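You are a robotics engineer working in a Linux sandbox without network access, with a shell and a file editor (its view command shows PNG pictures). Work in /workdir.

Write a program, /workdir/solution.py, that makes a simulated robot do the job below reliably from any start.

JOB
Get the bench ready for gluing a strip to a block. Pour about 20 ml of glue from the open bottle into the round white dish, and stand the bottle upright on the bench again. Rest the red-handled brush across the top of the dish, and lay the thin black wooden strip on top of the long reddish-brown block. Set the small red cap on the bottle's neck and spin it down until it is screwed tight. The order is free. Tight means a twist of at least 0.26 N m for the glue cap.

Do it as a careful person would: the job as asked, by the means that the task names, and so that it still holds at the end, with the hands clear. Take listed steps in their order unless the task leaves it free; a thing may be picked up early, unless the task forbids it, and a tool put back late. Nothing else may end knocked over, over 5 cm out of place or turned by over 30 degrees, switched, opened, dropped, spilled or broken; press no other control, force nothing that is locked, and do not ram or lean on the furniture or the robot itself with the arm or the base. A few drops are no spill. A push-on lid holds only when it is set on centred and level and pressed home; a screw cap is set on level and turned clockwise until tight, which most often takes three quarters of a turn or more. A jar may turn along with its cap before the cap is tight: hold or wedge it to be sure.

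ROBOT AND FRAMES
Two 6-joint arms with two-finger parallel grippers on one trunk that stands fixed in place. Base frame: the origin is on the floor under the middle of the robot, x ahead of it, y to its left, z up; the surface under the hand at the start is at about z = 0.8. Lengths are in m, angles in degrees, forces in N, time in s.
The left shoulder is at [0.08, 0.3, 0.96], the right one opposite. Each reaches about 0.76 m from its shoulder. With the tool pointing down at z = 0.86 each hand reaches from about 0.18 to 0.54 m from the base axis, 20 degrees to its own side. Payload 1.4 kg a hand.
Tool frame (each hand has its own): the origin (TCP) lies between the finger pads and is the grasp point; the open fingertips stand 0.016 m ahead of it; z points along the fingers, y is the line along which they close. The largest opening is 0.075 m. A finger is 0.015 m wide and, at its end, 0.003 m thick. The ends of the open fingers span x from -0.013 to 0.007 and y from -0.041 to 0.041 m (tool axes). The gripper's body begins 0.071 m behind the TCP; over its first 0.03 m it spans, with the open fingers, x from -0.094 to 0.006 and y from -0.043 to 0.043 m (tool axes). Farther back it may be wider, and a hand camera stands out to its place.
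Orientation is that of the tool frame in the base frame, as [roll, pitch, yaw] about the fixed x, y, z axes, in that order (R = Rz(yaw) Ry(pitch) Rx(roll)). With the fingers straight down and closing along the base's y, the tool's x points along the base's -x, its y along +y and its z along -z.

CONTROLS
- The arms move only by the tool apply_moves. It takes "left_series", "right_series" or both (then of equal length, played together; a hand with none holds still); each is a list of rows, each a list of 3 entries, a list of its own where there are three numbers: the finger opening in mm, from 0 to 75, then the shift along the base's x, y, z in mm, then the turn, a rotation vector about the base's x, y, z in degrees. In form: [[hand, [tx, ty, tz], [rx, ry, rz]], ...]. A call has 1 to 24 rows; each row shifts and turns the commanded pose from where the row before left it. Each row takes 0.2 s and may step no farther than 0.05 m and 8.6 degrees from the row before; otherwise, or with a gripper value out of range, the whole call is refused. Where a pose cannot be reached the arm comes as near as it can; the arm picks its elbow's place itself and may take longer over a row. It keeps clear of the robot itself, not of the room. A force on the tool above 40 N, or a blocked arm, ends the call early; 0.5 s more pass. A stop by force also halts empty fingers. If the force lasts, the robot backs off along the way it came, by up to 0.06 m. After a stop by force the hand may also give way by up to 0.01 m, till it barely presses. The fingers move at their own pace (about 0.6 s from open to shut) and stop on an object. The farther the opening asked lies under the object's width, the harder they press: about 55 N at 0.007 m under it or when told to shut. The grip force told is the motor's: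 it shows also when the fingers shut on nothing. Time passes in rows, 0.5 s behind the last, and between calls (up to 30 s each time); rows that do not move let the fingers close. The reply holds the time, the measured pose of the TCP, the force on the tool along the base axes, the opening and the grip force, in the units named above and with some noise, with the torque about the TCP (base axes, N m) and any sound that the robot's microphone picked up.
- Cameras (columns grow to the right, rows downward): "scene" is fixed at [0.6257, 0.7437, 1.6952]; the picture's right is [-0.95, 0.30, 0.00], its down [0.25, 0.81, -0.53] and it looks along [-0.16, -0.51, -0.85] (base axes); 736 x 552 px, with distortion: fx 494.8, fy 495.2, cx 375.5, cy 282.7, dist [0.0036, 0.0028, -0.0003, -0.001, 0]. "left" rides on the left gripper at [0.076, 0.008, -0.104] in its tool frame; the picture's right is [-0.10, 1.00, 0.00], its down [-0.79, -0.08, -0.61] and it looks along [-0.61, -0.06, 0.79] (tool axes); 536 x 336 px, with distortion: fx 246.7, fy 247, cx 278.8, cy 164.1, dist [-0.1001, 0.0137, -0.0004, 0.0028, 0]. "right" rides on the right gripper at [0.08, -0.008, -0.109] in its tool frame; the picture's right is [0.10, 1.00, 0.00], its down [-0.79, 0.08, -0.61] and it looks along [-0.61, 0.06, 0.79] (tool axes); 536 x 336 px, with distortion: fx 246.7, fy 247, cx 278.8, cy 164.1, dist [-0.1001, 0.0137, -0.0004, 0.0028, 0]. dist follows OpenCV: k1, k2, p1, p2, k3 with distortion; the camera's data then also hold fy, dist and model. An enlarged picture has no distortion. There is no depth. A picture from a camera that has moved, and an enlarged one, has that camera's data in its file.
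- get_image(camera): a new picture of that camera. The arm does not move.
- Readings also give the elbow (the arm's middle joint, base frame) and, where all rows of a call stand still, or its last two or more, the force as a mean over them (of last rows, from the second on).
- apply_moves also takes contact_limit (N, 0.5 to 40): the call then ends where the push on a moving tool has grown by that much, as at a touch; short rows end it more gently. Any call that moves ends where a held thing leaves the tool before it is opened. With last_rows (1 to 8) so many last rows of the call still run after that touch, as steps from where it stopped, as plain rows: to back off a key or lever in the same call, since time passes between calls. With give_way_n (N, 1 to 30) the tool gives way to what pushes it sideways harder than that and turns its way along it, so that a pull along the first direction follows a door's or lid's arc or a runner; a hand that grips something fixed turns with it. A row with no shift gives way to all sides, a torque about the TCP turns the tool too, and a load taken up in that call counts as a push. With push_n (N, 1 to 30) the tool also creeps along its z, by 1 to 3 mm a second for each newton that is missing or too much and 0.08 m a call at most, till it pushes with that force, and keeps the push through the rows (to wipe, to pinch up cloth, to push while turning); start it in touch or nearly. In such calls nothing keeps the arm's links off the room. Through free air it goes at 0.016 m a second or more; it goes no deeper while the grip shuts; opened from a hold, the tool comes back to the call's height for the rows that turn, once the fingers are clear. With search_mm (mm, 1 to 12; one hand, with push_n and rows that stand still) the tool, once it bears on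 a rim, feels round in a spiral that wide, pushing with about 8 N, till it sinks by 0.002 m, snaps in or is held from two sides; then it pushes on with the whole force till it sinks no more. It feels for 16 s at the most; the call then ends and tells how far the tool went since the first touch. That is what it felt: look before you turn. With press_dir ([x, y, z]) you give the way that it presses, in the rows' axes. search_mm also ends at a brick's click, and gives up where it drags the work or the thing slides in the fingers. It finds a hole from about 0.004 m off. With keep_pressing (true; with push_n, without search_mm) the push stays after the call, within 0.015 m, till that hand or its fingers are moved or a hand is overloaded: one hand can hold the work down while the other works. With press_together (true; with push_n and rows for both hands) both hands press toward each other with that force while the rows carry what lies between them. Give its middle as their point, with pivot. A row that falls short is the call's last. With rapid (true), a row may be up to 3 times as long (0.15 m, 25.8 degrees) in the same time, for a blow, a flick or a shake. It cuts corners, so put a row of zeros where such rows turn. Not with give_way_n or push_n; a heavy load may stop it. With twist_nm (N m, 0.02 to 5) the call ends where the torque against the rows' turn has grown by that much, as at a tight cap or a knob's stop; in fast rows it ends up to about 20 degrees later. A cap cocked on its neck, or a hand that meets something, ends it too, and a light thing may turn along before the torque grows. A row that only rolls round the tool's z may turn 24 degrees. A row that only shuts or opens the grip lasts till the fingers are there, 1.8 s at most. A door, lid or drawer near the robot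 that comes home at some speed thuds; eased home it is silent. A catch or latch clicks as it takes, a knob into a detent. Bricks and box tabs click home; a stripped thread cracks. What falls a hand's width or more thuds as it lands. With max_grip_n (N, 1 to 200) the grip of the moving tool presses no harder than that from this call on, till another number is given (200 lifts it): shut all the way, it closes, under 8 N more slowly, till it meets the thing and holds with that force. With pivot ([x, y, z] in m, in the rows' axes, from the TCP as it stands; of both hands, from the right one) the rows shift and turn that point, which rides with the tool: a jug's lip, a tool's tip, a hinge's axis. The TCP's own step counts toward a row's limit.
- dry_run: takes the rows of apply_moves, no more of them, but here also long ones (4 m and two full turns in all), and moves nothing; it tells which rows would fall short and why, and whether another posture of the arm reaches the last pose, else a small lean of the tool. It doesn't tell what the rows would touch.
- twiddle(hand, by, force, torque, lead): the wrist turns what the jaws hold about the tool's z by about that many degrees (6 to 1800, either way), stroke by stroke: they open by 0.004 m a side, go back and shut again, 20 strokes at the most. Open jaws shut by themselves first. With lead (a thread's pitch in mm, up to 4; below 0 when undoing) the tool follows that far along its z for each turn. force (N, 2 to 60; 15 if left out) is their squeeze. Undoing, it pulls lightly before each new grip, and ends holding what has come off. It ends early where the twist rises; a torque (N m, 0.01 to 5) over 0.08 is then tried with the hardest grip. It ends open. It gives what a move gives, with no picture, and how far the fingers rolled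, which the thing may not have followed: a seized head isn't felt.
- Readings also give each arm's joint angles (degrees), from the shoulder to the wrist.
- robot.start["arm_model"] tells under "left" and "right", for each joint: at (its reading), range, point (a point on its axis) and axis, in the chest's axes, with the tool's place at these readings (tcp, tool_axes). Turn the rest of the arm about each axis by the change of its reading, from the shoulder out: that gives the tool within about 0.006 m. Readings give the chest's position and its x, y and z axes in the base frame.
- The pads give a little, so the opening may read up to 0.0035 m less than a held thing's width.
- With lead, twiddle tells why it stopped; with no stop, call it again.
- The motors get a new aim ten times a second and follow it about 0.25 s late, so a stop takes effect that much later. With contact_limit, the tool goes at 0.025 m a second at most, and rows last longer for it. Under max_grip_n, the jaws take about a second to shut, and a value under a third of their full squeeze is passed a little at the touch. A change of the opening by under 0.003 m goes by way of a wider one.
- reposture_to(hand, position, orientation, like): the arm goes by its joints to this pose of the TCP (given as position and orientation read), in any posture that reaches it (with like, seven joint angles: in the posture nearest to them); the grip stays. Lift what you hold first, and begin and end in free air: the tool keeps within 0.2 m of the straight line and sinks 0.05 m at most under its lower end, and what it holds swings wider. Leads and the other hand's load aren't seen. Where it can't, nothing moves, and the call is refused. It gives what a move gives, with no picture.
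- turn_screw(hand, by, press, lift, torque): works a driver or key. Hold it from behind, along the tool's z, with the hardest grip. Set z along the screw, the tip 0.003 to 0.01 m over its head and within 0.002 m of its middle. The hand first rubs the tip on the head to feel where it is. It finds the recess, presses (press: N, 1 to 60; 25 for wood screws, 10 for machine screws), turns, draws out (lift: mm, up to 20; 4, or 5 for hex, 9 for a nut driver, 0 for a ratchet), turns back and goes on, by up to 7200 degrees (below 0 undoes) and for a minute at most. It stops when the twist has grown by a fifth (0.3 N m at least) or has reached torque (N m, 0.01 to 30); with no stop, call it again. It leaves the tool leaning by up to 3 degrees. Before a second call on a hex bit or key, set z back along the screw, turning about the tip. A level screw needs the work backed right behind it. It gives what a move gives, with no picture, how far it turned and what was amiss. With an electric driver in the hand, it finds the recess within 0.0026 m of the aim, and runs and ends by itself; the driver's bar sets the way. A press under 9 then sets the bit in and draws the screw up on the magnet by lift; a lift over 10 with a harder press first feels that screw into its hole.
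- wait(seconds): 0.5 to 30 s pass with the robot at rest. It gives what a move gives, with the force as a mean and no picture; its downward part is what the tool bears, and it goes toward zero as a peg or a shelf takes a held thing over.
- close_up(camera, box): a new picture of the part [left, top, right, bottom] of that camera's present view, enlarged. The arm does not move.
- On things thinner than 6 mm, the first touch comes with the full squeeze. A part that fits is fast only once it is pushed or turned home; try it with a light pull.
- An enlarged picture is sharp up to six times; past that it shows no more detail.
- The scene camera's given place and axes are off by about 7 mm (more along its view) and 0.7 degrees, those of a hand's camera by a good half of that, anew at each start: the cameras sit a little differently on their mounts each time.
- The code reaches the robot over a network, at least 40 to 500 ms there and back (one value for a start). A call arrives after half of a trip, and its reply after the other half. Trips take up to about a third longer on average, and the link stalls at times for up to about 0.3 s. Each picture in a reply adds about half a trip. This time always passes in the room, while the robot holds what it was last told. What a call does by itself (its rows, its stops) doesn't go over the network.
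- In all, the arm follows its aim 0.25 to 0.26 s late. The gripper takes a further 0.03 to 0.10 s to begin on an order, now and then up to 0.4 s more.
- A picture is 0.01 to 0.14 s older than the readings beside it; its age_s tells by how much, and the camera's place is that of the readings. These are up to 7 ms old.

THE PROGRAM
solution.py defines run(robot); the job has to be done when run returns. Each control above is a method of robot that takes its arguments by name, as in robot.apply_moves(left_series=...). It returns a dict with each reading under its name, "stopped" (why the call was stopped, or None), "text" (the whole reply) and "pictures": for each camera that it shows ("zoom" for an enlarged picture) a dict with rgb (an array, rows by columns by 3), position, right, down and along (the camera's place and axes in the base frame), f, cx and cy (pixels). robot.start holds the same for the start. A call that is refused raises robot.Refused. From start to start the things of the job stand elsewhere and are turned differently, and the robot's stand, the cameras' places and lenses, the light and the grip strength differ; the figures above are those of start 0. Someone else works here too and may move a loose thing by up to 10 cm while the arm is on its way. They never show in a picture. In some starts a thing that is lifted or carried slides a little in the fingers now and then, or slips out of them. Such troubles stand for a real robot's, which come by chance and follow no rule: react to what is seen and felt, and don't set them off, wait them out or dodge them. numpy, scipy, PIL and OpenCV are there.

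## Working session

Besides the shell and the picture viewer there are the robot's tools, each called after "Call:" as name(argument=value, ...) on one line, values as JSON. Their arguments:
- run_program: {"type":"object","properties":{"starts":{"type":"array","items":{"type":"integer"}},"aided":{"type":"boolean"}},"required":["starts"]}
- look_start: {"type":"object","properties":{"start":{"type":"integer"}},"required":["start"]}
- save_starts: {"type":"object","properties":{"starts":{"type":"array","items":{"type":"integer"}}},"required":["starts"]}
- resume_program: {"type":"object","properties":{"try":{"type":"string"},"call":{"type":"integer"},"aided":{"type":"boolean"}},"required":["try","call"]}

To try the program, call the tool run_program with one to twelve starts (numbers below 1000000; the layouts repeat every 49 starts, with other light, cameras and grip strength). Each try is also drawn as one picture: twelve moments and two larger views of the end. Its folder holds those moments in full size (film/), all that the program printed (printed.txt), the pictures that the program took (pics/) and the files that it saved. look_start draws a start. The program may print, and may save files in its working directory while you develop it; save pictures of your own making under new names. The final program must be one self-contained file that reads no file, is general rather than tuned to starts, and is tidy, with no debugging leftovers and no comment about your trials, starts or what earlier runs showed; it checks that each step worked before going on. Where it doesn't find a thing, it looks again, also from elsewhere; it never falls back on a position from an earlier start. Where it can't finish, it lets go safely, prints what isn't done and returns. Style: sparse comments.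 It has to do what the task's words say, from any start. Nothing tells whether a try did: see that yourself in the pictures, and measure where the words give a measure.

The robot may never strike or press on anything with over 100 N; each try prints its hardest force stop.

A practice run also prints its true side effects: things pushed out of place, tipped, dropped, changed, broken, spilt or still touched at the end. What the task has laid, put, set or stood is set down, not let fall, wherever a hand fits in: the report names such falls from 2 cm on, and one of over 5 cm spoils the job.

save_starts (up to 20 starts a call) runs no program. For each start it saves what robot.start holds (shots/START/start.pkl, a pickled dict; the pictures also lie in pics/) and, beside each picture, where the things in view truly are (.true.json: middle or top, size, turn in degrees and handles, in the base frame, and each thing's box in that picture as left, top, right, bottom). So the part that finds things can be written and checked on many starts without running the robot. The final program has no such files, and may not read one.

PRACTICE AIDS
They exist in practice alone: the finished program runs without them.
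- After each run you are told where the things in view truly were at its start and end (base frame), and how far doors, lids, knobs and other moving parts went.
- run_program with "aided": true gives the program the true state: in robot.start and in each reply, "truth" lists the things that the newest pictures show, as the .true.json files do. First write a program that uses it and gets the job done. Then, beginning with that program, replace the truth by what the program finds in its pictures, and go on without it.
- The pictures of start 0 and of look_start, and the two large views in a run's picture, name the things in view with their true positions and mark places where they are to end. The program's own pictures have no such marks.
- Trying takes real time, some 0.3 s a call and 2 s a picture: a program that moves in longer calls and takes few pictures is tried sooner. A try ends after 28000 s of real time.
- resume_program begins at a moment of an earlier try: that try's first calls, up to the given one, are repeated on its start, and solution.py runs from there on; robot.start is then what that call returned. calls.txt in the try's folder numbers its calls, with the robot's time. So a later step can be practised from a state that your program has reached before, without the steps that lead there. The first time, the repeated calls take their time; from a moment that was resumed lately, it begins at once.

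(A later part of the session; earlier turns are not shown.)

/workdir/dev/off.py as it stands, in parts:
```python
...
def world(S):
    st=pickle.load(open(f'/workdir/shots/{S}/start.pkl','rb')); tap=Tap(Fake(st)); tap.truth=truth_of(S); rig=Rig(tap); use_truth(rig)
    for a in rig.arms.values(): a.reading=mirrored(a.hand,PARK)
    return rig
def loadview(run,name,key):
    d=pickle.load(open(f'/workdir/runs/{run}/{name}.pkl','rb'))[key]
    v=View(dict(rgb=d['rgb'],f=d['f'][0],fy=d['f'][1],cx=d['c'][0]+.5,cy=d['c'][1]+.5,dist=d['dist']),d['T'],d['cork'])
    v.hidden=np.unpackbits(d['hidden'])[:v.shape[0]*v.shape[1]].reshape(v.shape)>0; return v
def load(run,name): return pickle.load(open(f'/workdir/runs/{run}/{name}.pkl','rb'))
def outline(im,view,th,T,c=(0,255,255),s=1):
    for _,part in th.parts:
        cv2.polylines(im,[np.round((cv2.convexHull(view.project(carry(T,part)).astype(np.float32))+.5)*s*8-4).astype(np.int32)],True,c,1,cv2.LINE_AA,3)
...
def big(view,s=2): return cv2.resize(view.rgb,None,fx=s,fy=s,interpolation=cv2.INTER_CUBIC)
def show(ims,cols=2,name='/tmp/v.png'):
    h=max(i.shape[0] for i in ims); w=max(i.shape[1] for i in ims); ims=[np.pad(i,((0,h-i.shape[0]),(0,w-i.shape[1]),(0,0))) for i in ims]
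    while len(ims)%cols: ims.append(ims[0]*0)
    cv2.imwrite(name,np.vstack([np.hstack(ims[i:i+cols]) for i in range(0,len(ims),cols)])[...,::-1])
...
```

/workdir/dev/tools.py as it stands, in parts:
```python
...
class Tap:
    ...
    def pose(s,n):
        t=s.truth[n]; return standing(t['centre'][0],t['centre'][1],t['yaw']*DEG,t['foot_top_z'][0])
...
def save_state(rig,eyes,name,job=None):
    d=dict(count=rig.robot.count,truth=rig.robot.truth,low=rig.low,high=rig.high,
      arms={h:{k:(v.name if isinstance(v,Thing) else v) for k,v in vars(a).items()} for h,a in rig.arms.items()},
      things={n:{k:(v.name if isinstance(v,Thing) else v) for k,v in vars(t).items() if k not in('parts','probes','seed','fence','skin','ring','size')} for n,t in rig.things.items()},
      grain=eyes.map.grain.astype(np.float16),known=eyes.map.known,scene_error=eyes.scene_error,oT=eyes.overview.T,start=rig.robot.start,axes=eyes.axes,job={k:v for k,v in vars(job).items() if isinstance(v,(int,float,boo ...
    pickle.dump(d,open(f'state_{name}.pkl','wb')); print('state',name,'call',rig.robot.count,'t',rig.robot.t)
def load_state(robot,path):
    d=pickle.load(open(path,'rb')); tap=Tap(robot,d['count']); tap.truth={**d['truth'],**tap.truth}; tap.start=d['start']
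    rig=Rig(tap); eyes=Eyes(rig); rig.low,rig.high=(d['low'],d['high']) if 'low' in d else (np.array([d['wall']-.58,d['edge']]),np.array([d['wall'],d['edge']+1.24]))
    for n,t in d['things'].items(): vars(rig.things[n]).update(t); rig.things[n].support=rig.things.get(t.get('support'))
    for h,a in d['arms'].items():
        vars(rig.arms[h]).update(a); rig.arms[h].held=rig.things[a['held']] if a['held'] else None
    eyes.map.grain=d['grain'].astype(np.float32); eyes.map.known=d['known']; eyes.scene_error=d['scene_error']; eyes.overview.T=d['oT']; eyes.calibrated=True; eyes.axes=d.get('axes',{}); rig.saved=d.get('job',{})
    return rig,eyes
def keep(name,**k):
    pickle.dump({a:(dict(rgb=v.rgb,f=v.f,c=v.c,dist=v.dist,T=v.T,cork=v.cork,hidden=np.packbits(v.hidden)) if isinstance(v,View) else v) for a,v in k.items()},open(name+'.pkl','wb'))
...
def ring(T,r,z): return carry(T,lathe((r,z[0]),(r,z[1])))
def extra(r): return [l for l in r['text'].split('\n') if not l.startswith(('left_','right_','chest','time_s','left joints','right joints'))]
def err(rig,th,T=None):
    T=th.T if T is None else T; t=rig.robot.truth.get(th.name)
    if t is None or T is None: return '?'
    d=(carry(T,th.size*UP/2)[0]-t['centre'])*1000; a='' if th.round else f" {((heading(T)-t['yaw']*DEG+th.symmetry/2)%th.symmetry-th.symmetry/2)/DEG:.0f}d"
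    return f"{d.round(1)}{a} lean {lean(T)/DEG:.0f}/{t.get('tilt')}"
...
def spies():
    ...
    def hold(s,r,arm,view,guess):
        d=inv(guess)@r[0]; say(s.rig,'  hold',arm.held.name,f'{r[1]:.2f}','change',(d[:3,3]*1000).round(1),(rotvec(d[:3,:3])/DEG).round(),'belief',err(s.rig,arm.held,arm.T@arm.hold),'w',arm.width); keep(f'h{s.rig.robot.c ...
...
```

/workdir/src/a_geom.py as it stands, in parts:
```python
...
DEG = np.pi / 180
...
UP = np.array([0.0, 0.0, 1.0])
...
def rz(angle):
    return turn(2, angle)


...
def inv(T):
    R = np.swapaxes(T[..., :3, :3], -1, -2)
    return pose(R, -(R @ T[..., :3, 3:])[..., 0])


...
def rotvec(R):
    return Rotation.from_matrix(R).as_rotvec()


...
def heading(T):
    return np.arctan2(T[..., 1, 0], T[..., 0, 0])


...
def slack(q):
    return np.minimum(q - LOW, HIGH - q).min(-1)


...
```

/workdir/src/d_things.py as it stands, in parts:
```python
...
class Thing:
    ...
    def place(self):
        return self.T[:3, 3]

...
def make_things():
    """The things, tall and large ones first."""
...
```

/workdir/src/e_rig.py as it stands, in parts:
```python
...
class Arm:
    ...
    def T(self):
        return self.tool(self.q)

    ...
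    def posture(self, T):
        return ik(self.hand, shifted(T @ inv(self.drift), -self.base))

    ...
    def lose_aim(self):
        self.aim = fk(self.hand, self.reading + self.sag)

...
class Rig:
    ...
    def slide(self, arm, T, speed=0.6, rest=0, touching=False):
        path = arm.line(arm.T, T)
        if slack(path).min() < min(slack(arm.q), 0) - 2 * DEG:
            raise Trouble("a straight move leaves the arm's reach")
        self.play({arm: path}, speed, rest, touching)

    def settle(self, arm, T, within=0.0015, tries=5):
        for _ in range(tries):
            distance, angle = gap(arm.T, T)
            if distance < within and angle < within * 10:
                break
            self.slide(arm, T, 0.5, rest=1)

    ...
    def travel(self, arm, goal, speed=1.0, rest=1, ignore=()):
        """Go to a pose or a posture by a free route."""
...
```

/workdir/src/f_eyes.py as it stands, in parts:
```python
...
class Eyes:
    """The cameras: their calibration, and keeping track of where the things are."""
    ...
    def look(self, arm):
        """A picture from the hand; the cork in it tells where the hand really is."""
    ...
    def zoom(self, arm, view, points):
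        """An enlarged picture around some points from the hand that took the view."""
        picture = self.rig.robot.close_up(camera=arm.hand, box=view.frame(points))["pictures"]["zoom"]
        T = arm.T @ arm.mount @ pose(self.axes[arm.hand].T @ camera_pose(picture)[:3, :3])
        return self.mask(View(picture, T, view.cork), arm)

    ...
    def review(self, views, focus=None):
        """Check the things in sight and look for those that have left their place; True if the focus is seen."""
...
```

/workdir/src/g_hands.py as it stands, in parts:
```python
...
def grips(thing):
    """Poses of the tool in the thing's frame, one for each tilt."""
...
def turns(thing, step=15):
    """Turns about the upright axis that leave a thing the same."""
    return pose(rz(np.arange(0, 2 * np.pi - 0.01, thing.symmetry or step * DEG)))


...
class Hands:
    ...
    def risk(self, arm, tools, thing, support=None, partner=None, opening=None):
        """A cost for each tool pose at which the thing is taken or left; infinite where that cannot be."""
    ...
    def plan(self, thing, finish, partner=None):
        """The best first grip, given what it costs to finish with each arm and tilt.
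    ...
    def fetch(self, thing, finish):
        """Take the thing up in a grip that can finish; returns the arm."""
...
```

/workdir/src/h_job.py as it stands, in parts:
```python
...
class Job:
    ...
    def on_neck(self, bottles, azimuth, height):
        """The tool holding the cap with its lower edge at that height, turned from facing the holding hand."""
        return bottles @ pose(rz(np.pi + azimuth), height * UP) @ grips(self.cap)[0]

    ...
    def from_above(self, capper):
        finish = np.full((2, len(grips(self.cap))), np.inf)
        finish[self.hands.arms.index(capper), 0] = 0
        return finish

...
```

```bash
cd /workdir; cat dev/tools.py dev/build.sh dev/x9.py dev/x8.py dev/x7.py dev/off.py dev/cv.py
```

```text
import pickle, time, os
np.set_printoptions(precision=2,suppress=True,linewidth=200)
NM={'glue bottle':'bottle','glue dish':'dish','glue brush':'brush','ebony strip':'strip','mahogany block':'block','glue cap':'cap','felt buffing block':'felt'}
class Tap:
    def __init__(s,robot,count=0):
        s.r=robot; s.start=robot.start; s.Refused=robot.Refused; s.count=count; s.truth={}; s.log=[]; s.t=0; s.wall={}; s.note(robot.start)
    def note(s,r):
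        s.t=r.get('time_s',s.t)
        for t in r.get('truth',[]) or []:
            s.truth[NM.get(t['name'],t['name'])]=t
    def __getattr__(s,name):
        def f(**k):
            w=time.time(); t=s.t; r=getattr(s.r,name)(**k); s.count+=1; s.note(r); s.last=r; a=s.wall.setdefault(name,[0,0,0]); a[0]+=1; a[1]+=time.time()-w; a[2]+=s.t-t
            s.log.append((name,k,{a:b for a,b in r.items() if a!='pictures'}))
            if r.get('stopped'): print('STOP',s.count,name,r['stopped'])
            return r
        return f
    def pose(s,n):
        t=s.truth[n]; return standing(t['centre'][0],t['centre'][1],t['yaw']*DEG,t['foot_top_z'][0])
def use_truth(rig,names=None):
    for n,th in rig.things.items():
        if n in rig.robot.truth and (names is None or n in names): th.T=rig.robot.pose(n)
    b=rig.robot.truth.get('cork-faced assembly bench')
    if b: rig.low=np.array(b['top'][:2])-[.29,.62]; rig.high=np.array(b['top'][:2])+[.29,.62]
def save_state(rig,eyes,name,job=None):
    d=dict(count=rig.robot.count,truth=rig.robot.truth,low=rig.low,high=rig.high,
      arms={h:{k:(v.name if isinstance(v,Thing) else v) for k,v in vars(a).items()} for h,a in rig.arms.items()},
      things={n:{k:(v.name if isinstance(v,Thing) else v) for k,v in vars(t).items() if k not in('parts','probes','seed','fence','skin','ring','size')} for n,t in rig.things.items()},
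      grain=eyes.map.grain.astype(np.float16),known=eyes.map.known,scene_error=eyes.scene_error,oT=eyes.overview.T,start=rig.robot.start,axes=eyes.axes,job={k:v for k,v in vars(job).items() if isinstance(v,(int,float,bool,str,set,list,np.ndarray))} if job else {})
    pickle.dump(d,open(f'state_{name}.pkl','wb')); print('state',name,'call',rig.robot.count,'t',rig.robot.t)
def load_state(robot,path):
    d=pickle.load(open(path,'rb')); tap=Tap(robot,d['count']); tap.truth={**d['truth'],**tap.truth}; tap.start=d['start']
    rig=Rig(tap); eyes=Eyes(rig); rig.low,rig.high=(d['low'],d['high']) if 'low' in d else (np.array([d['wall']-.58,d['edge']]),np.array([d['wall'],d['edge']+1.24]))
    for n,t in d['things'].items(): vars(rig.things[n]).update(t); rig.things[n].support=rig.things.get(t.get('support'))
    for h,a in d['arms'].items():
        vars(rig.arms[h]).update(a); rig.arms[h].held=rig.things[a['held']] if a['held'] else None
    eyes.map.grain=d['grain'].astype(np.float32); eyes.map.known=d['known']; eyes.scene_error=d['scene_error']; eyes.overview.T=d['oT']; eyes.calibrated=True; eyes.axes=d.get('axes',{}); rig.saved=d.get('job',{})
    return rig,eyes
def keep(name,**k):
    pickle.dump({a:(dict(rgb=v.rgb,f=v.f,c=v.c,dist=v.dist,T=v.T,cork=v.cork,hidden=np.packbits(v.hidden)) if isinstance(v,View) else v) for a,v in k.items()},open(name+'.pkl','wb'))
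def pour_poses(lip,psi,sigma,theta):
    R=rz(psi)@ry(theta); return pose(R@rz(sigma),lip-(R@np.array([.011,0,.114])))
def ring(T,r,z): return carry(T,lathe((r,z[0]),(r,z[1])))
def extra(r): return [l for l in r['text'].split('\n') if not l.startswith(('left_','right_','chest','time_s','left joints','right joints'))]
def err(rig,th,T=None):
    T=th.T if T is None else T; t=rig.robot.truth.get(th.name)
    if t is None or T is None: return '?'
    d=(carry(T,th.size*UP/2)[0]-t['centre'])*1000; a='' if th.round else f" {((heading(T)-t['yaw']*DEG+th.symmetry/2)%th.symmetry-th.symmetry/2)/DEG:.0f}d"
    return f"{d.round(1)}{a} lean {lean(T)/DEG:.0f}/{t.get('tilt')}"
def spy(cls,name,after):
    f=getattr(cls,name)
    def g(s,*a,**k):
        r=f(s,*a,**k); after(s,r,*a,**k); return r
    setattr(cls,name,g)
def say(rig,*a):
    print(f'[{rig.robot.count} {rig.robot.t:.0f}s]',*a,file=open('log.txt','a'))
    if a[0] in ('TROUBLE','DONE'): print(f'[{rig.robot.count}]',*a)
def spies():
    def conf(s,r,th,views):
        if r and (r[1]<.5 or r[2]<.4 or r[3]>.1 or gap(r[0],th.T)[0]>.006):
            say(s.rig,'  confirm',th.name,f'{r[1]:.2f} {r[2]:.2f} bare {r[3]:.2f}',err(s.rig,th,r[0]),'was',err(s.rig,th))
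            if r[1]+r[2]<.7 or r[3]>.15: keep(f'c{s.rig.robot.count}_{th.name}',v=s.screened(views[0],th),T=th.T,fit=r[0],truth=s.rig.robot.truth.get(th.name))
    spy(Eyes,'confirm',conf)
    spy(Eyes,'look',lambda s,r,arm: s.calibrated and not r.located and say(s.rig,'  not located'))
    spy(Eyes,'seek',lambda s,r,th,*a,**k: s.rig.robot.t>34 and say(s.rig,'  seek',th.name,r,err(s.rig,th)))
    def hold(s,r,arm,view,guess):
        d=inv(guess)@r[0]; say(s.rig,'  hold',arm.held.name,f'{r[1]:.2f}','change',(d[:3,3]*1000).round(1),(rotvec(d[:3,:3])/DEG).round(),'belief',err(s.rig,arm.held,arm.T@arm.hold),'w',arm.width); keep(f'h{s.rig.robot.count}_{arm.held.name}',v=view,T=arm.T@guess,fit=arm.T@r[0],tool=arm.T)
    spy(Eyes,'in_hand',hold)
    spy(Hands,'rake',lambda s,r,th: say(s.rig,'pulled',th.name,th.place,err(s.rig,th)))
    spy(Hands,'grasp',lambda s,r,arm,th,g: say(s.rig,'grasp',arm.hand,th.name,f'tilt {np.arccos(np.clip(-g[2,2],-1,1))/DEG*-np.sign(g[2,0]):.0f} x {g[0,3]*1000:.0f}',r,err(s.rig,th),'w',arm.width,'drift',(arm.drift[:3,3]*1000).round(1)))
    spy(Hands,'lower',lambda s,r,arm,T: say(s.rig,'lowered',((arm.T-T)[:3,3]*1000).round(1),arm.held and err(s.rig,arm.held)))
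    spy(Hands,'release',lambda s,r,arm,*a: say(s.rig,'released',arm.hand))
    spy(Eyes,'hunt',lambda s,r,th: say(s.rig,'hunted',th.name,err(s.rig,th)))
def attempt(rig,f):
    try: f(); say(rig,'DONE',f.__name__); return True
    except Trouble as e: say(rig,'TROUBLE',f.__name__,e)
#!/bin/bash
# build.sh [experiment]: solution.py = src parts (+ dev tools + experiment)
cd /workdir
if [ -z "$1" ]; then cat src/[a-z]_*.py > solution.py; else cat src/[a-y]_*.py dev/tools.py dev/$1.py > solution.py; fi
python -m py_compile solution.py && wc -l solution.py
def run(robot):
    spies(); tap=Tap(robot); rig=Rig(tap); eyes=Eyes(rig); job=Job(rig,eyes)
    eyes.survey(); save_state(rig,eyes,'survey')
    if attempt(rig,job.rest_brush): attempt(rig,job.lay_strip)
def run(robot):
    tap=Tap(robot); rig=Rig(tap); eyes=Eyes(rig); t0=time.process_time()
    views=eyes.survey()
    for k,v in enumerate(views): keep(f'view{k:02d}',v=v)
    save_state(rig,eyes,'survey')
    print(round(time.process_time()-t0),rig.low,rig.high,' | '.join(n+(' MISS' if t.T is None else ' ?' if n not in tap.truth else f' {(t.place-tap.pose(n)[:3,3])[:2]*1000}') for n,t in rig.things.items()))
def run(robot):
    rig,eyes=load_state(robot,'/workdir/runs/007_start1/state_survey.pkl'); tap=rig.robot
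    L,R=rig.arms['left'],rig.arms['right']; b,d=rig.things['bottle'],rig.things['dish']
    for a in (L,R): a.lose_aim()
    rig.park(L)
    def grasp(): return pose(rz(160*DEG),b.T[:3,3])@pose(pointing(0,-55*DEG),[-.002,0,.057])
    G=grasp(); P=shifted(G,-.05*G[:3,2]); rig.travel(R,P); v=eyes.look(R); keep('pre',v=v)
    b.T=shifted(b.T,[.002,-.001,0]); G=grasp()
    rig.slide(R,shifted(G,-.02*G[:3,2]),.5); rig.slide(R,G,.4,rest=1); rig.settle(R,G); v=eyes.look(R); keep('at',v=v,z=eyes.zoom(R,v,ring(b.T,30,(60,114)))); rig.settle(R,G)
    r=rig.fingers(R,0,max_grip_n=40); print(R.width,r['right_gripper_force']); R.held,R.hold=b,inv(R.T)@b.T
    rig.slide(R,shifted(R.T,[0,0,.035]),.2,rest=2); v=eyes.look(R); keep('lift',v=v,hold=R.hold,mount=R.mount,z=eyes.zoom(R,v,ring(b.T,30,(60,114)))); print(R.width,v.located,R.drift[:3,3]*1000,rotvec(R.drift[:3,:3])/DEG,R.force,tap.truth['bottle'],b.T[:3,3]*1000)
    save_state(rig,eyes,'held')
    if R.width<.05: return
    lip=d.T[:3,3]+[.003,-.002,.082]; best=None; th=np.arange(58,101,7)*DEG
    for psi,sg in zip(*mesh(np.arange(0,360,10)*DEG,np.arange(0,360,10)*DEG)):
        T=pour_poses(lip,psi,sg,th)@inv(R.hold); q=R.posture(T); s=slack(q).min()
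        if s<5*DEG: continue
        fl,room=rig.clearance(R,q)
        if fl.min()<.008 or room.min()<.005: continue
        m=(T[3]@R.mount)[2,3]+min(s/DEG,12)/300
        if best is None or m>best[0]: best=m,psi,sg,q,fl,room
    m,psi,sg,q,fl,room=best; print(m,psi/DEG,sg/DEG,q[[0,-1]]/DEG,fl*1000,room*1000)
    at=lambda t:pour_poses(lip,psi,sg,t*DEG)@inv(R.hold)
    b.name='x'; rig.travel(R,shifted(at(62),[0,0,.015]),.5); b.name='bottle'; rig.slide(R,at(70),.4,rest=2)
    v=eyes.look(R); print(R.width,v.located,R.drift[:3,3]*1000,lean(b.T)/DEG,tap.truth['bottle'],b.T[:3,3]+.057*b.T[:3,2]); keep('r0',v=v,d=eyes.zoom(R,v,ring(d.T,38,(0,35))),b=b.T)
    keep('plan',lip=lip,psi=psi,sg=sg); save_state(rig,eyes,'ready'); print(tap.wall)
    if R.width<.05 or abs(tap.truth['bottle']['tilt']-70)>4: return
    for k,t in enumerate([77,80,82,83,84,85,86,86,87,87,88,88,89,89]):
        rig.slide(R,at(t),.3,rest=1); z=eyes.zoom(R,v,ring(d.T,38,(0,35))); keep(f'p{k}',z=z,t=tap.t,tilt=lean(b.T)/DEG,b=b.T)
        print(k,t,tap.t,round(lean(b.T)/DEG,1),tap.truth['bottle'].get('tilt'),R.force,extra(tap.log[-2][2]),round(tap.wall['apply_moves'][1]))
    rig.slide(R,at(70),.6,rest=1); keep('e0',z=eyes.zoom(R,v,ring(d.T,38,(0,35)))); rig.call('wait',seconds=2); v=eyes.look(R); keep('e1',v=v,z=eyes.zoom(R,v,ring(d.T,38,(0,35))))
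    save_state(rig,eyes,'poured'); print(tap.wall)
    for k,(dx,dz) in enumerate([(.03,0),(.05,.02)]):
        rig.slide(R,shifted(at(65),[-dx*np.cos(psi),-dx*np.sin(psi),dz+.01]),.4,rest=2); v=eyes.look(R); keep(f'f{k}',v=v,z=eyes.zoom(R,v,ring(d.T,38,(0,35))))
    print(tap.truth['dish'],tap.truth['bottle']); print(tap.wall)
from lib import *
exec(open('/workdir/dev/tools.py').read())
class Fake:
    Refused=Exception
    def __init__(s,start): s.start=start
def truth_of(S):
    out={}
    for f in glob.glob(f'/workdir/shots/{S}/pics/000_*.true.json'):
        for t in json.load(open(f))['things']: out[NM.get(t['name'],t['name'])]=t
    return out
def world(S):
    st=pickle.load(open(f'/workdir/shots/{S}/start.pkl','rb')); tap=Tap(Fake(st)); tap.truth=truth_of(S); rig=Rig(tap); use_truth(rig)
    for a in rig.arms.values(): a.reading=mirrored(a.hand,PARK)
    return rig
def loadview(run,name,key):
    d=pickle.load(open(f'/workdir/runs/{run}/{name}.pkl','rb'))[key]
    v=View(dict(rgb=d['rgb'],f=d['f'][0],fy=d['f'][1],cx=d['c'][0]+.5,cy=d['c'][1]+.5,dist=d['dist']),d['T'],d['cork'])
    v.hidden=np.unpackbits(d['hidden'])[:v.shape[0]*v.shape[1]].reshape(v.shape)>0; return v
def load(run,name): return pickle.load(open(f'/workdir/runs/{run}/{name}.pkl','rb'))
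def outline(im,view,th,T,c=(0,255,255),s=1):
    for _,part in th.parts:
        cv2.polylines(im,[np.round((cv2.convexHull(view.project(carry(T,part)).astype(np.float32))+.5)*s*8-4).astype(np.int32)],True,c,1,cv2.LINE_AA,3)
def circle(im,view,T,r,z,c=(0,255,255),s=1):
    uv=view.project(carry(T,lathe((r,z),count=60)))
    for u in (uv+.5)*s-.5: cv2.circle(im,tuple(np.round(u*8).astype(int).tolist()),6,c,-1,cv2.LINE_AA,3)
def big(view,s=2): return cv2.resize(view.rgb,None,fx=s,fy=s,interpolation=cv2.INTER_CUBIC)
def show(ims,cols=2,name='/tmp/v.png'):
    h=max(i.shape[0] for i in ims); w=max(i.shape[1] for i in ims); ims=[np.pad(i,((0,h-i.shape[0]),(0,w-i.shape[1]),(0,0))) for i in ims]
    while len(ims)%cols: ims.append(ims[0]*0)
    cv2.imwrite(name,np.vstack([np.hstack(ims[i:i+cols]) for i in range(0,len(ims),cols)])[...,::-1])
CAL=[f'015_start{k}' for k in [1,7,12,*range(16,25)]]
RUNS=[f'007_start{k}' for k in (0,2,3)]+[f'014_start{k}' for k in range(4,16) if k not in(7,12)]+CAL
def survey_of(run):
    rig,eyes=load_state(Fake(pickle.load(open(f'/workdir/runs/{run}/state_survey.pkl','rb'))['start']),f'/workdir/runs/{run}/state_survey.pkl')
    return rig,eyes,[loadview(run,os.path.basename(f)[:-4],'v') for f in sorted(glob.glob(f'/workdir/runs/{run}/view*.pkl'))]
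def align(A,B):
    a,b=A.mean(0),B.mean(0); H=(A-a).T@(B-b); t=np.arctan2(H[0,1]-H[1,0],H[0,0]+H[1,1]); R=rz(t); return pose(R,np.r_[b,0]-R@np.r_[a,0])
from off import *
# cv.py cols run:name ... : saved confirm/hold pictures with outlines
ths=make_things(); ims=[]
for a in sys.argv[2:]:
    run,n=a.split(':'); d=load(run,n); v=loadview(run,n,'v'); th=ths[n.split('_')[1]]; s=2 if int(sys.argv[1])<3 else 1
    im=big(v,s); h=cv2.resize(v.hidden.astype(np.uint8),im.shape[1::-1],interpolation=0)
    im[(h>0)&~grow(h,-1)]=(255,0,255)
    outline(im,v,th,d['T'],(0,255,255),s)
    if 'fit' in d: outline(im,v,th,d['fit'],(255,255,0),s)
    cv2.putText(im,a,(4,14),0,.5,(255,255,0),1); ims.append(cv2.resize(im,(804,504)) if s==2 else cv2.resize(im,(536,336)))
show(ims,int(sys.argv[1]))
```

View /workdir/start0/pics/000_scene.png

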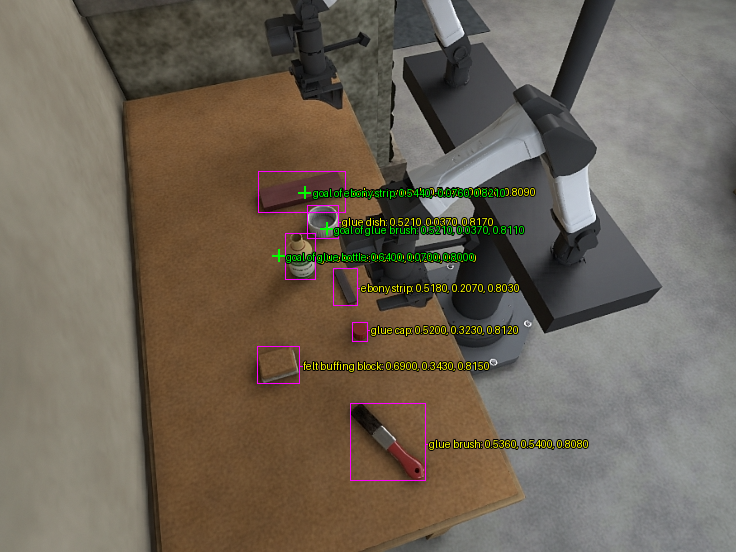

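```bash
cd /workdir; cat dev/t12.py dev/t13.py dev/t14.py dev/t2.py dev/lib.py dev/x10.py; ls runs | tail -30; ls shots
```

```text
from off import *
for S in range(0,40,3):
    rig=world(S); eyes=Eyes(rig); job=Job(rig,eyes); H=job.hands; t0=time.process_time()
    spots,c=job.station_goals(); k=np.argsort(c)[:3]; cc,best=job.stations(spots[k[:1]])
    print(S,len(spots),(c<1).sum(),(c<9).sum(),spots[k,:2,3].ravel(),c[k],cc,best and (best[0].hand,round(heading(best[1])/DEG)),'here',job.stations(job.bottle.T[None])[0],f'{time.process_time()-t0:.1f}s')
from off import *
rig=world(1); L,R=rig.arms.values(); lens=L.mount[:3,3]
print('delta',np.arange(-180,180,15))
for t,h in ((-55,.057),(-55,.052),(-60,.062),(-65,.066),(-70,.07)):
    G=pose(pointing(0,t*DEG),[-.002,0,h]); a=gripper_spheres(.052,R.mount[:3,3]); A=carry(G,a[:,:3]); out=[]
    for d in np.arange(-180,180,15)*DEG:
        C=pose(rz(np.pi+d),[0,0,.092])@pose(pointing(0,0),[0,0,.023]); b=gripper_spheres(.04,lens); B=carry(C,b[:,:3])
        out.append((cdist(A,B)-a[:,3:]-b[:,3]).min()*1000)
    print(t,h,'floor',round((A[:,2]-a[:,3]).min()*1000),np.round(out).astype(int))
# reach: holder azimuths and capper yaws
for x,y in ((.32,0),(.38,0),(.44,0),(.38,.07),(.44,.07),(.38,.13),(.44,.13),(.36,.2),(.3,.1)):
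    az=np.arange(-180,180,15)*DEG; B=standing(x,y,az); s=''
    for t,h in((-55,.057),(-65,.066)):
        s+=' hold '+''.join('#' if v>8*DEG else '+' if v>2*DEG else '.' for v in slack(ik('right',B@pose(pointing(0,t*DEG),[0,0,h]))))
    s+=' cap '+''.join('#' if v>8*DEG else '+' if v>2*DEG else '.' for v in slack(ik('left',B@pose(rz(np.pi),[0,0,.115])@pose(pointing(0,0)))))
    print(x,y,s)
from off import *
rig=world(3); L,R=rig.arms['left'],rig.arms['right']
for t in rig.things.values(): t.T=None
az=np.arange(0,360,5)*DEG
print('y',np.arange(-.3,.45,.05))
for t,h,stroke in ((-55,.057,60),(-48,.052,50),(-60,.062,60),(-55,.057,40)):
  G=pose(pointing(0,t*DEG),[-.002,0,h]); print(t,stroke)
  for x in np.arange(.26,.6,.04):
    line=f'{x:.2f} '
    for y in np.arange(-.3,.45,.05):
        B=standing(x,y,az); qh=ik('right',B@G); sh=np.minimum(slack(qh),slack(ik('right',drawn_back(B@G,.035)))+2*DEG); qc=ik('left',B@pose(rz(np.pi),[0,0,.115])@pose(pointing(0,0))); sc=np.minimum(slack(qc),slack(ik('left',B@pose(rz(np.pi),[0,0,.15])@pose(pointing(0,0)))))
        best=(-9,0)
        for k in np.nonzero(sh>3*DEG)[0]:
            ks=(k+np.arange(-14,15))%72; ok=sc[ks]>3*DEG
            if ok.sum()<stroke/5: continue
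            room=rig.clearance(L,qc[ks],.04,(None,None),(),qh[k])[1]; m=np.where(ok,np.minimum(room*1000+4,np.minimum(sc[ks],sh[k])/DEG),-9)
            w=np.lib.stride_tricks.sliding_window_view(m,stroke//5+1).min(1)
            if w.max()>best[0]: best=(w.max(),az[k]/DEG)
        line+='     .  ' if best[0]<-8 else f'{best[0]:4.0f}@{best[1]:3.0f}'
    print(line)
from off import *
def pour_poses(lip,psi,sigma,theta):
    R=rz(psi)@ry(theta); return pose(R@rz(sigma),lip-(R@np.array([.011,0,.114])))
TH=np.array([65,82,100])*DEG
for S in range(40):
    rig=world(S); b,d=rig.things['bottle'],rig.things['dish']; line=f'{S:2d} b {b.T[:2,3]} d {d.T[:2,3]}'
    for h,a in rig.arms.items():
        line+=' | '+h[0]
        for t in (-62,-50,-35,-15):
            hh=.062 if t>-60 else .066
            G=pose(pointing(0,t*DEG),[0,0,hh]); hold=inv(G)
            az=np.arange(0,360,5)*DEG; T=pose(rz(az),b.T[:3,3])@G; q=ik(h,T); q=q[(slack(q)>4*DEG)&(slack(ik(h,T@pose(p=[0,0,-.04])))>2*DEG)]
            g=0
            if len(q): fl,room=rig.clearance(a,q,ignore=[b],partner=False); g=((fl>.004)&(room>.008)).sum()
            psi,sg=mesh(np.arange(0,360,10)*DEG,np.arange(0,360,15)*DEG); lip=d.T[:3,3]+[0,0,.08]
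            T=pour_poses(lip,psi[:,None],sg[:,None],TH)@G; q=ik(h,T); ok=slack(q).min(1)>4*DEG
            n=0;nv=0
            if ok.any():
                q,T=q[ok],T[ok]; fl,room=rig.clearance(a,q.reshape(-1,6),.053,load=(b,hold),partner=False); good=(fl.reshape(-1,3).min(1)>.008)&(room.reshape(-1,3).min(1)>.005)
                n=good.sum()
                C=T[:,1]@a.mount; far=d.T[:3,3]+.027*unit((d.T[:3,3]-C[:,:3,3])*[1,1,0])+[0,0,.008]
                loc=carry(inv(C),far[:,None])[:,0]; xy=loc[:,:2]/loc[:,2:]; vis=(loc[:,2]>0)&(abs(xy[:,0])<1.0)&(abs(xy[:,1])<.55)
                seg=far[:,None]+np.linspace(0,1,20)[:,None]*(C[:,None,:3,3]-far[:,None]); lb=carry(inv(T[:,1]@hold),seg)
                occ=b.distance(lb.reshape(-1,3),np.eye(4)).reshape(-1,20).min(1)
                nv=(good&vis&(occ>.006)).sum()
            line+=f'  {g:2d}/{n:3d}/{nv:2d}'
    print(line)
import glob, pickle, json, time, sys
import numpy as np
np.set_printoptions(precision=2,suppress=True,linewidth=200)
for _f in sorted(glob.glob('/workdir/src/[a-y]_*.py')): exec(compile(open(_f).read(),_f,'exec'))
def run(robot):
    spies(); rig,eyes=load_state(robot,'/workdir/runs/019_start11/state_survey.pkl'); tap=rig.robot; job=Job(rig,eyes)
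    for a in rig.arms.values(): a.lose_aim()
    L=rig.arms['left']
    def pl(s,r,paths,*a,**k):
        print(tap.count,(L.T[:3,3]*1000).round(1),'tilt',round(np.arccos(-L.T[2,2])/DEG),'aim-read',((L.aim-fk('left',L.reading))[:3,3]*1000).round(1),tap.last['left_ft_force'],tap.truth['brush']['centre'])
        if L.T[2,3]<.84: v=eyes.look(L); keep(f'd{tap.count}_brush',v=v,T=job.brush.T); print('   look',(L.T[:3,3]*1000).round(1),v.located)
    spy(Rig,'play',pl)
    job.hands.pull_in(job.brush)
015_start7
016_start0
016_start1
016_start10
016_start11
016_start2
016_start3
016_start4
016_start5
016_start6
016_start7
016_start8
016_start9
017_start1
017_start2
017_start5
018_start1
019_start0
019_start1
019_start11
019_start14
019_start33
019_start5
020_start11
021_start0
021_start1
021_start11
021_start14
021_start33
021_start5
0
1
10
11
12
13
14
15
16
17
18
19
2
20
21
22
23
24
25
26
27
28
29
3
30
31
32
33
34
35
36
37
38
39
4
5
6
7
8
9
```

```bash
cd /workdir/dev; cat > t15.py <<'EOF'
from off import *
for S in range(0,12):
    rig=world(S); eyes=Eyes(rig); job=Job(rig,eyes); H=job.hands
    line=f'{S} edge {rig.low[0]:.2f} b {job.bottle.place[:2]} c {job.cap.place[:2]} d {job.dish.place[:2]}'
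    for a in H.arms:
        B=job.bottle.T@turns(job.bottle)
        r=H.risk(a,job.on_neck(B,0,.115),job.bottle,opening=.045)
        r2=H.risk(a,job.cap.T@turns(job.cap)@grips(job.cap)[0],job.cap)
        line+=f' | {a.hand[0]} neck {(r<9).sum()} cap {(r2<9).sum()}'
    print(line)
EOF
python t15.py; python - <<'EOF'
import json
d=json.load(open('/workdir/shots/1/pics/000_scene.true.json'))
for t in d['things']: print(t)
print({k:v for k,v in d.items() if k!='things'})
EOF
```

```text
0 edge 0.35 b [0.59 0.14] c [0.52 0.32] d [0.52 0.04] | l neck 0 cap 16 | r neck 0 cap 0
1 edge 0.25 b [0.42 0.11] c [0.47 0.17] d [ 0.64 -0.14] | l neck 8 cap 7 | r neck 0 cap 0
2 edge 0.35 b [0.69 0.01] c [0.52 0.14] d [ 0.48 -0.14] | l neck 0 cap 9 | r neck 0 cap 0
3 edge 0.20 b [0.6  0.01] c [0.53 0.17] d [ 0.67 -0.12] | l neck 0 cap 11 | r neck 0 cap 0
4 edge 0.30 b [ 0.64 -0.14] c [ 0.47 -0.  ] d [ 0.66 -0.22] | l neck 0 cap 4 | r neck 0 cap 5
5 edge 0.25 b [0.61 0.1 ] c [0.42 0.22] d [ 0.53 -0.16] | l neck 0 cap 16 | r neck 0 cap 0
6 edge 0.25 b [0.49 0.25] c [0.42 0.27] d [0.49 0.07] | l neck 4 cap 0 | r neck 0 cap 0
7 edge 0.25 b [0.63 0.11] c [0.55 0.12] d [ 0.59 -0.21] | l neck 0 cap 1 | r neck 0 cap 0
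8 edge 0.30 b [0.56 0.16] c [0.47 0.14] d [ 0.63 -0.14] | l neck 0 cap 9 | r neck 0 cap 0
9 edge 0.25 b [0.48 0.15] c [0.42 0.31] d [ 0.58 -0.02] | l neck 1 cap 17 | r neck 0 cap 0
10 edge 0.30 b [0.48 0.26] c [0.47 0.36] d [0.63 0.07] | l neck 6 cap 11 | r neck 0 cap 0
11 edge 0.35 b [0.65 0.1 ] c [0.63 0.17] d [ 0.7  -0.04] | l neck 0 cap 0 | r neck 0 cap 0
{'name': 'glue bottle', 'centre': [0.423, 0.109, 0.857], 'size': [0.053, 0.053, 0.114], 'yaw': 100.0, 'tilt': 0, 'foot_top_z': [0.8, 0.914], 'box': [345, 206, 374, 245]}
{'name': 'glue dish', 'centre': [0.639, -0.141, 0.817], 'size': [0.07, 0.068, 0.035], 'yaw': -142.0, 'tilt': 0, 'foot_top_z': [0.8, 0.835], 'box': [469, 326, 512, 369]}
{'name': 'cork-faced assembly bench', 'top': [0.54, 0.07, 0.8], 'size': [0.58, 1.24], 'yaw': -180.0}
{'name': 'glue brush', 'centre': [0.545, 0.365, 0.808], 'size': [0.165, 0.03, 0.016], 'yaw': 62.0, 'tilt': 0, 'foot_top_z': [0.8, 0.816], 'handles': [[0.522, 0.321, 0.808]], 'box': [394, 154, 436, 198]}
{'name': 'ebony strip', 'centre': [0.388, -0.087, 0.803], 'size': [0.089, 0.02, 0.007], 'yaw': 82.0, 'tilt': 0, 'foot_top_z': [0.8, 0.807], 'box': [329, 312, 349, 352]}
{'name': 'mahogany block', 'centre': [0.379, -0.267, 0.809], 'size': [0.195, 0.06, 0.018], 'yaw': -96.0, 'tilt': 0, 'foot_top_z': [0.8, 0.818], 'box': [302, 362, 349, 474]}
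{'name': 'glue cap', 'centre': [0.469, 0.17, 0.812], 'size': [0.029, 0.029, 0.024], 'yaw': -180.0, 'tilt': 0, 'foot_top_z': [0.8, 0.824], 'box': [375, 222, 390, 241]}
{'name': 'felt buffing block', 'centre': [0.639, 0.19, 0.815], 'size': [0.07, 0.05, 0.03], 'yaw': -180.0, 'tilt': 0, 'foot_top_z': [0.8, 0.83], 'box': [449, 211, 486, 236]}
{'time_s': 0.0}
```

```bash
cd /workdir; cat > dev/x11.py <<'EOF'
def run(robot):
    spies(); rig,eyes=load_state(robot,'/workdir/runs/016_start1/state_survey.pkl'); tap=rig.robot; job=Job(rig,eyes); H=job.hands
    for a in rig.arms.values(): a.lose_aim()
    L,R=rig.arms['left'],rig.arms['right']; b,c=job.bottle,job.cap
    arm=H.fetch(c,job.from_above(L)); print('hold',L.hold[:3,3]*1000,rotvec(L.hold[:3,:3])/DEG,L.width)
    az=np.arange(0,360,5)*DEG
    def at(a,h): return b.T@pose(rz(a),h*UP)@inv(L.hold)
    s=slack(L.posture(at(az,.125)))/DEG; print(s.round()); a=az[np.argmax(s)]
    rig.travel(L,at(a,.14),.7,rest=2); v=eyes.look(L); z=eyes.zoom(L,v,np.vstack([ring(b.T,30,(70,114)),ring(c.T,16,(0,24))])); keep('a0',v=v,z=z,b=b.T,c=c.T); print(v.located,err(rig,b),err(rig,c))
    eyes.review([v],b); print(err(rig,b))
    rig.slide(L,at(a,.121),.3,rest=1); rig.settle(L,at(a,.121),.0008); v=eyes.look(L); z=eyes.zoom(L,v,np.vstack([ring(b.T,30,(70,114)),ring(c.T,16,(0,24))])); keep('a1',v=v,z=z,b=b.T,c=c.T); print(v.located,err(rig,b),err(rig,c))
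    print(tap.truth['cap'],tap.truth['bottle'])
    save_state(rig,eyes,'hover'); keep('plan',a=a)
EOF
dev/build.sh x11
```

```text
1757 solution.py
```

Call:
resume_program(try="016_start1", call=21, aided=true)

```text
start 1: the program ran to its end; ended at 67 s after 24 calls; force stops 0; side effects: glue/cap is still touched; picture: runs/022_start1/film.png
truly, at the start (base frame, m): glue bottle middle [0.423, 0.109, 0.857], turned 100.0 degrees; glue dish middle [0.639, -0.141, 0.817], turned -142.0 degrees; cork-faced assembly bench top [0.54, 0.07, 0.8], turned -180.0 degrees; glue brush middle [0.545, 0.365, 0.808], turned 62.0 degrees; ebony strip middle [0.388, -0.087, 0.803], turned 82.0 degrees; mahogany block middle [0.379, -0.267, 0.809], turned -96.0 degrees; glue cap middle [0.469, 0.17, 0.812], turned -180.0 degrees; felt buffing block middle [0.639, 0.19, 0.815], turned -180.0 degrees
truly, at the end (base frame, m): glue bottle middle [0.423, 0.109, 0.857], turned 100.0 degrees; glue dish middle [0.639, -0.141, 0.817], turned -142.0 degrees; cork-faced assembly bench top [0.54, 0.07, 0.8], turned -180.0 degrees; glue brush middle [0.545, 0.365, 0.808], turned 62.0 degrees; ebony strip middle [0.388, -0.087, 0.803], turned 82.0 degrees; mahogany block middle [0.379, -0.267, 0.809], turned -96.0 degrees; glue cap middle [0.423, 0.109, 0.933], turned -115.0 degrees; felt buffing block middle [0.639, 0.19, 0.815], turned -180.0 degrees
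hold [-0.75 -0.12 20.25] [-23.51 178.07   0.22] 0.0276
[  6.   6.   7.   8.   8.   9.  10.  10.  11.  12.  12.  13.  13.  14.  12.   7.   1.  -4.  -9. -15. -20. -25. -31. -36. -42. -48. -53. -59. -60. -54. -49. -43. -37. -32. -26. -21. -16. -10.  -5.
   0.   5.  11.  14.  13.  12.  12.  11.  11.  10.   9.   9.   8.   7.   7.   6.   5.   5.   4.   4.   4.   3.   3.   3.   3.   3.   3.   3.   3.   4.   4.   5.   5.]
True [ 0.7 -0.7  0. ] lean 0/0 [ 0.7 -0.1 -0.4] lean 1/1
[0.7 1.  0. ] lean 0/0
True [0.7 1.  0. ] lean 0/0 [ 0.4  0.3 -0.6] lean 0/0
{'name': 'glue cap', 'centre': [0.423, 0.109, 0.933], 'size': [0.029, 0.029, 0.024], 'yaw': -115.0, 'tilt': 0, 'foot_top_z': [0.921, 0.945]} {'name': 'glue bottle', 'centre': [0.423, 0.109, 0.857], 'size': [0.053, 0.053, 0.114], 'yaw': 100.0, 'tilt': 0, 'foot_top_z': [0.8, 0.914]}
state hover call 45 t 65.8
```

```bash
cd /workdir/dev; cat > /tmp/a.py <<'EOF'
import sys; sys.path.insert(0,'/workdir/dev')
from off import *
ths=make_things(); ims=[]
for n in ('a0','a1'):
    d=load('022_start1',n)
    for k in 'vz':
        v=loadview('022_start1',n,k); im=big(v,1.5); 
        if k=='v': outline(im,v,ths['bottle'],d['b'],s=1.5); outline(im,v,ths['cap'],d['c'],s=1.5)
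        ims.append(im)
show(ims)
EOF
python /tmp/a.py
```

```text
(no output)
```

View /tmp/v.png

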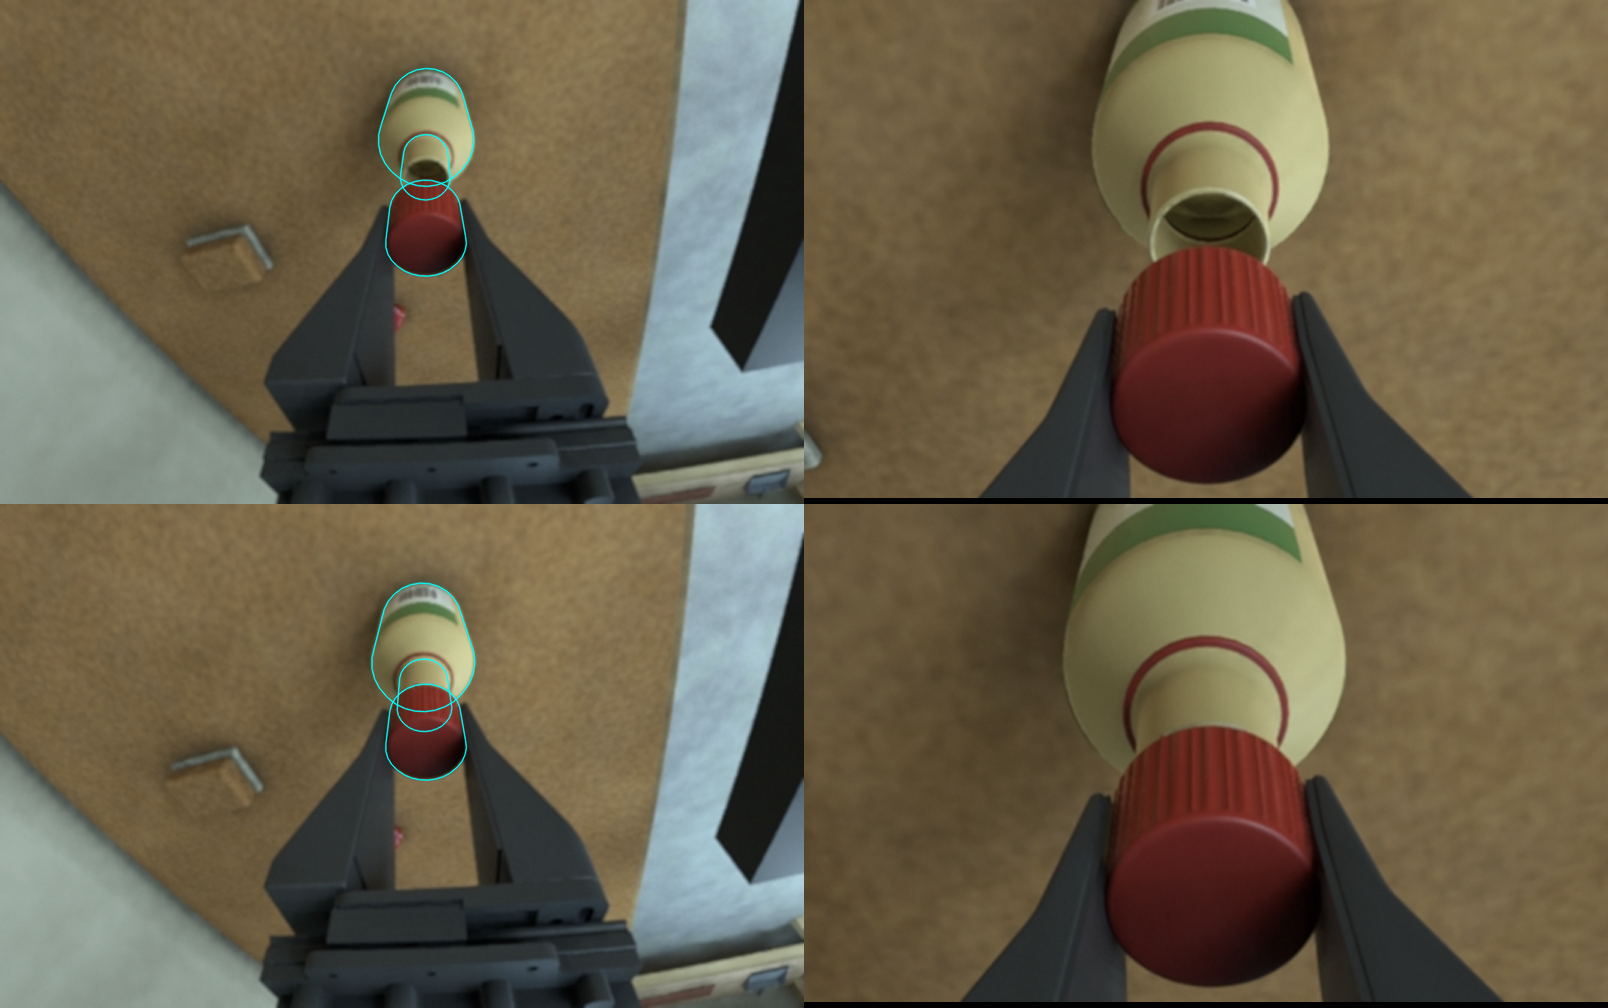

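```bash
cd /workdir; cat > dev/x12.py <<'EOF'
def run(robot):
    spies(); rig,eyes=load_state(robot,'/workdir/runs/022_start1/state_hover.pkl'); tap=rig.robot; job=Job(rig,eyes); H=job.hands
    L,R=rig.arms['left'],rig.arms['right']; b,c=job.bottle,job.cap
    a=pickle.load(open('/workdir/runs/022_start1/plan.pkl','rb'))['a']; print(a/DEG)
    def at(a,h): return b.T@pose(rz(a),h*UP)@inv(L.hold)
    def rep(tag):
        r=tap.last; tb,tc=tap.truth['bottle'],tap.truth['cap']
        print(tag,tap.count,((c.place-b.place)*1000).round(1),round(heading(c.T)/DEG),'F',r.get('left_mean force',r['left_ft_force']),'M',r['left_moment'],'cap',tc['centre'],tc['yaw'],tc['tilt'],'b',tb['centre'],tb['yaw'],tb['tilt'],extra(r)[:3] if r.get('stopped') or 'ound' in r['text'] else '')
    def pic(n):
        v=eyes.look(L); keep(n,v=v,z=eyes.zoom(L,v,np.vstack([ring(b.T,30,(70,114)),ring(c.T,16,(0,24))])),b=b.T,c=c.T)
    for h in (.117,.114,.111,.108,.105,.102,.099,.096,.093,.09,.087):
        rig.slide(L,at(a,h),.12,rest=3,touching=True); r=tap.last; eyes.look(L); tap.last=r; rep(h)
    pic('down'); save_state(rig,eyes,'down')
    for k in range(1,7):
        rig.slide(L,at(a-k*10*DEG,.09),.5,rest=2,touching=True); r=tap.last; eyes.look(L); tap.last=r; rep(k*10)
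    pic('turned')
    print(tap.last['text'])
EOF
dev/build.sh x12
```

```text
1761 solution.py
```

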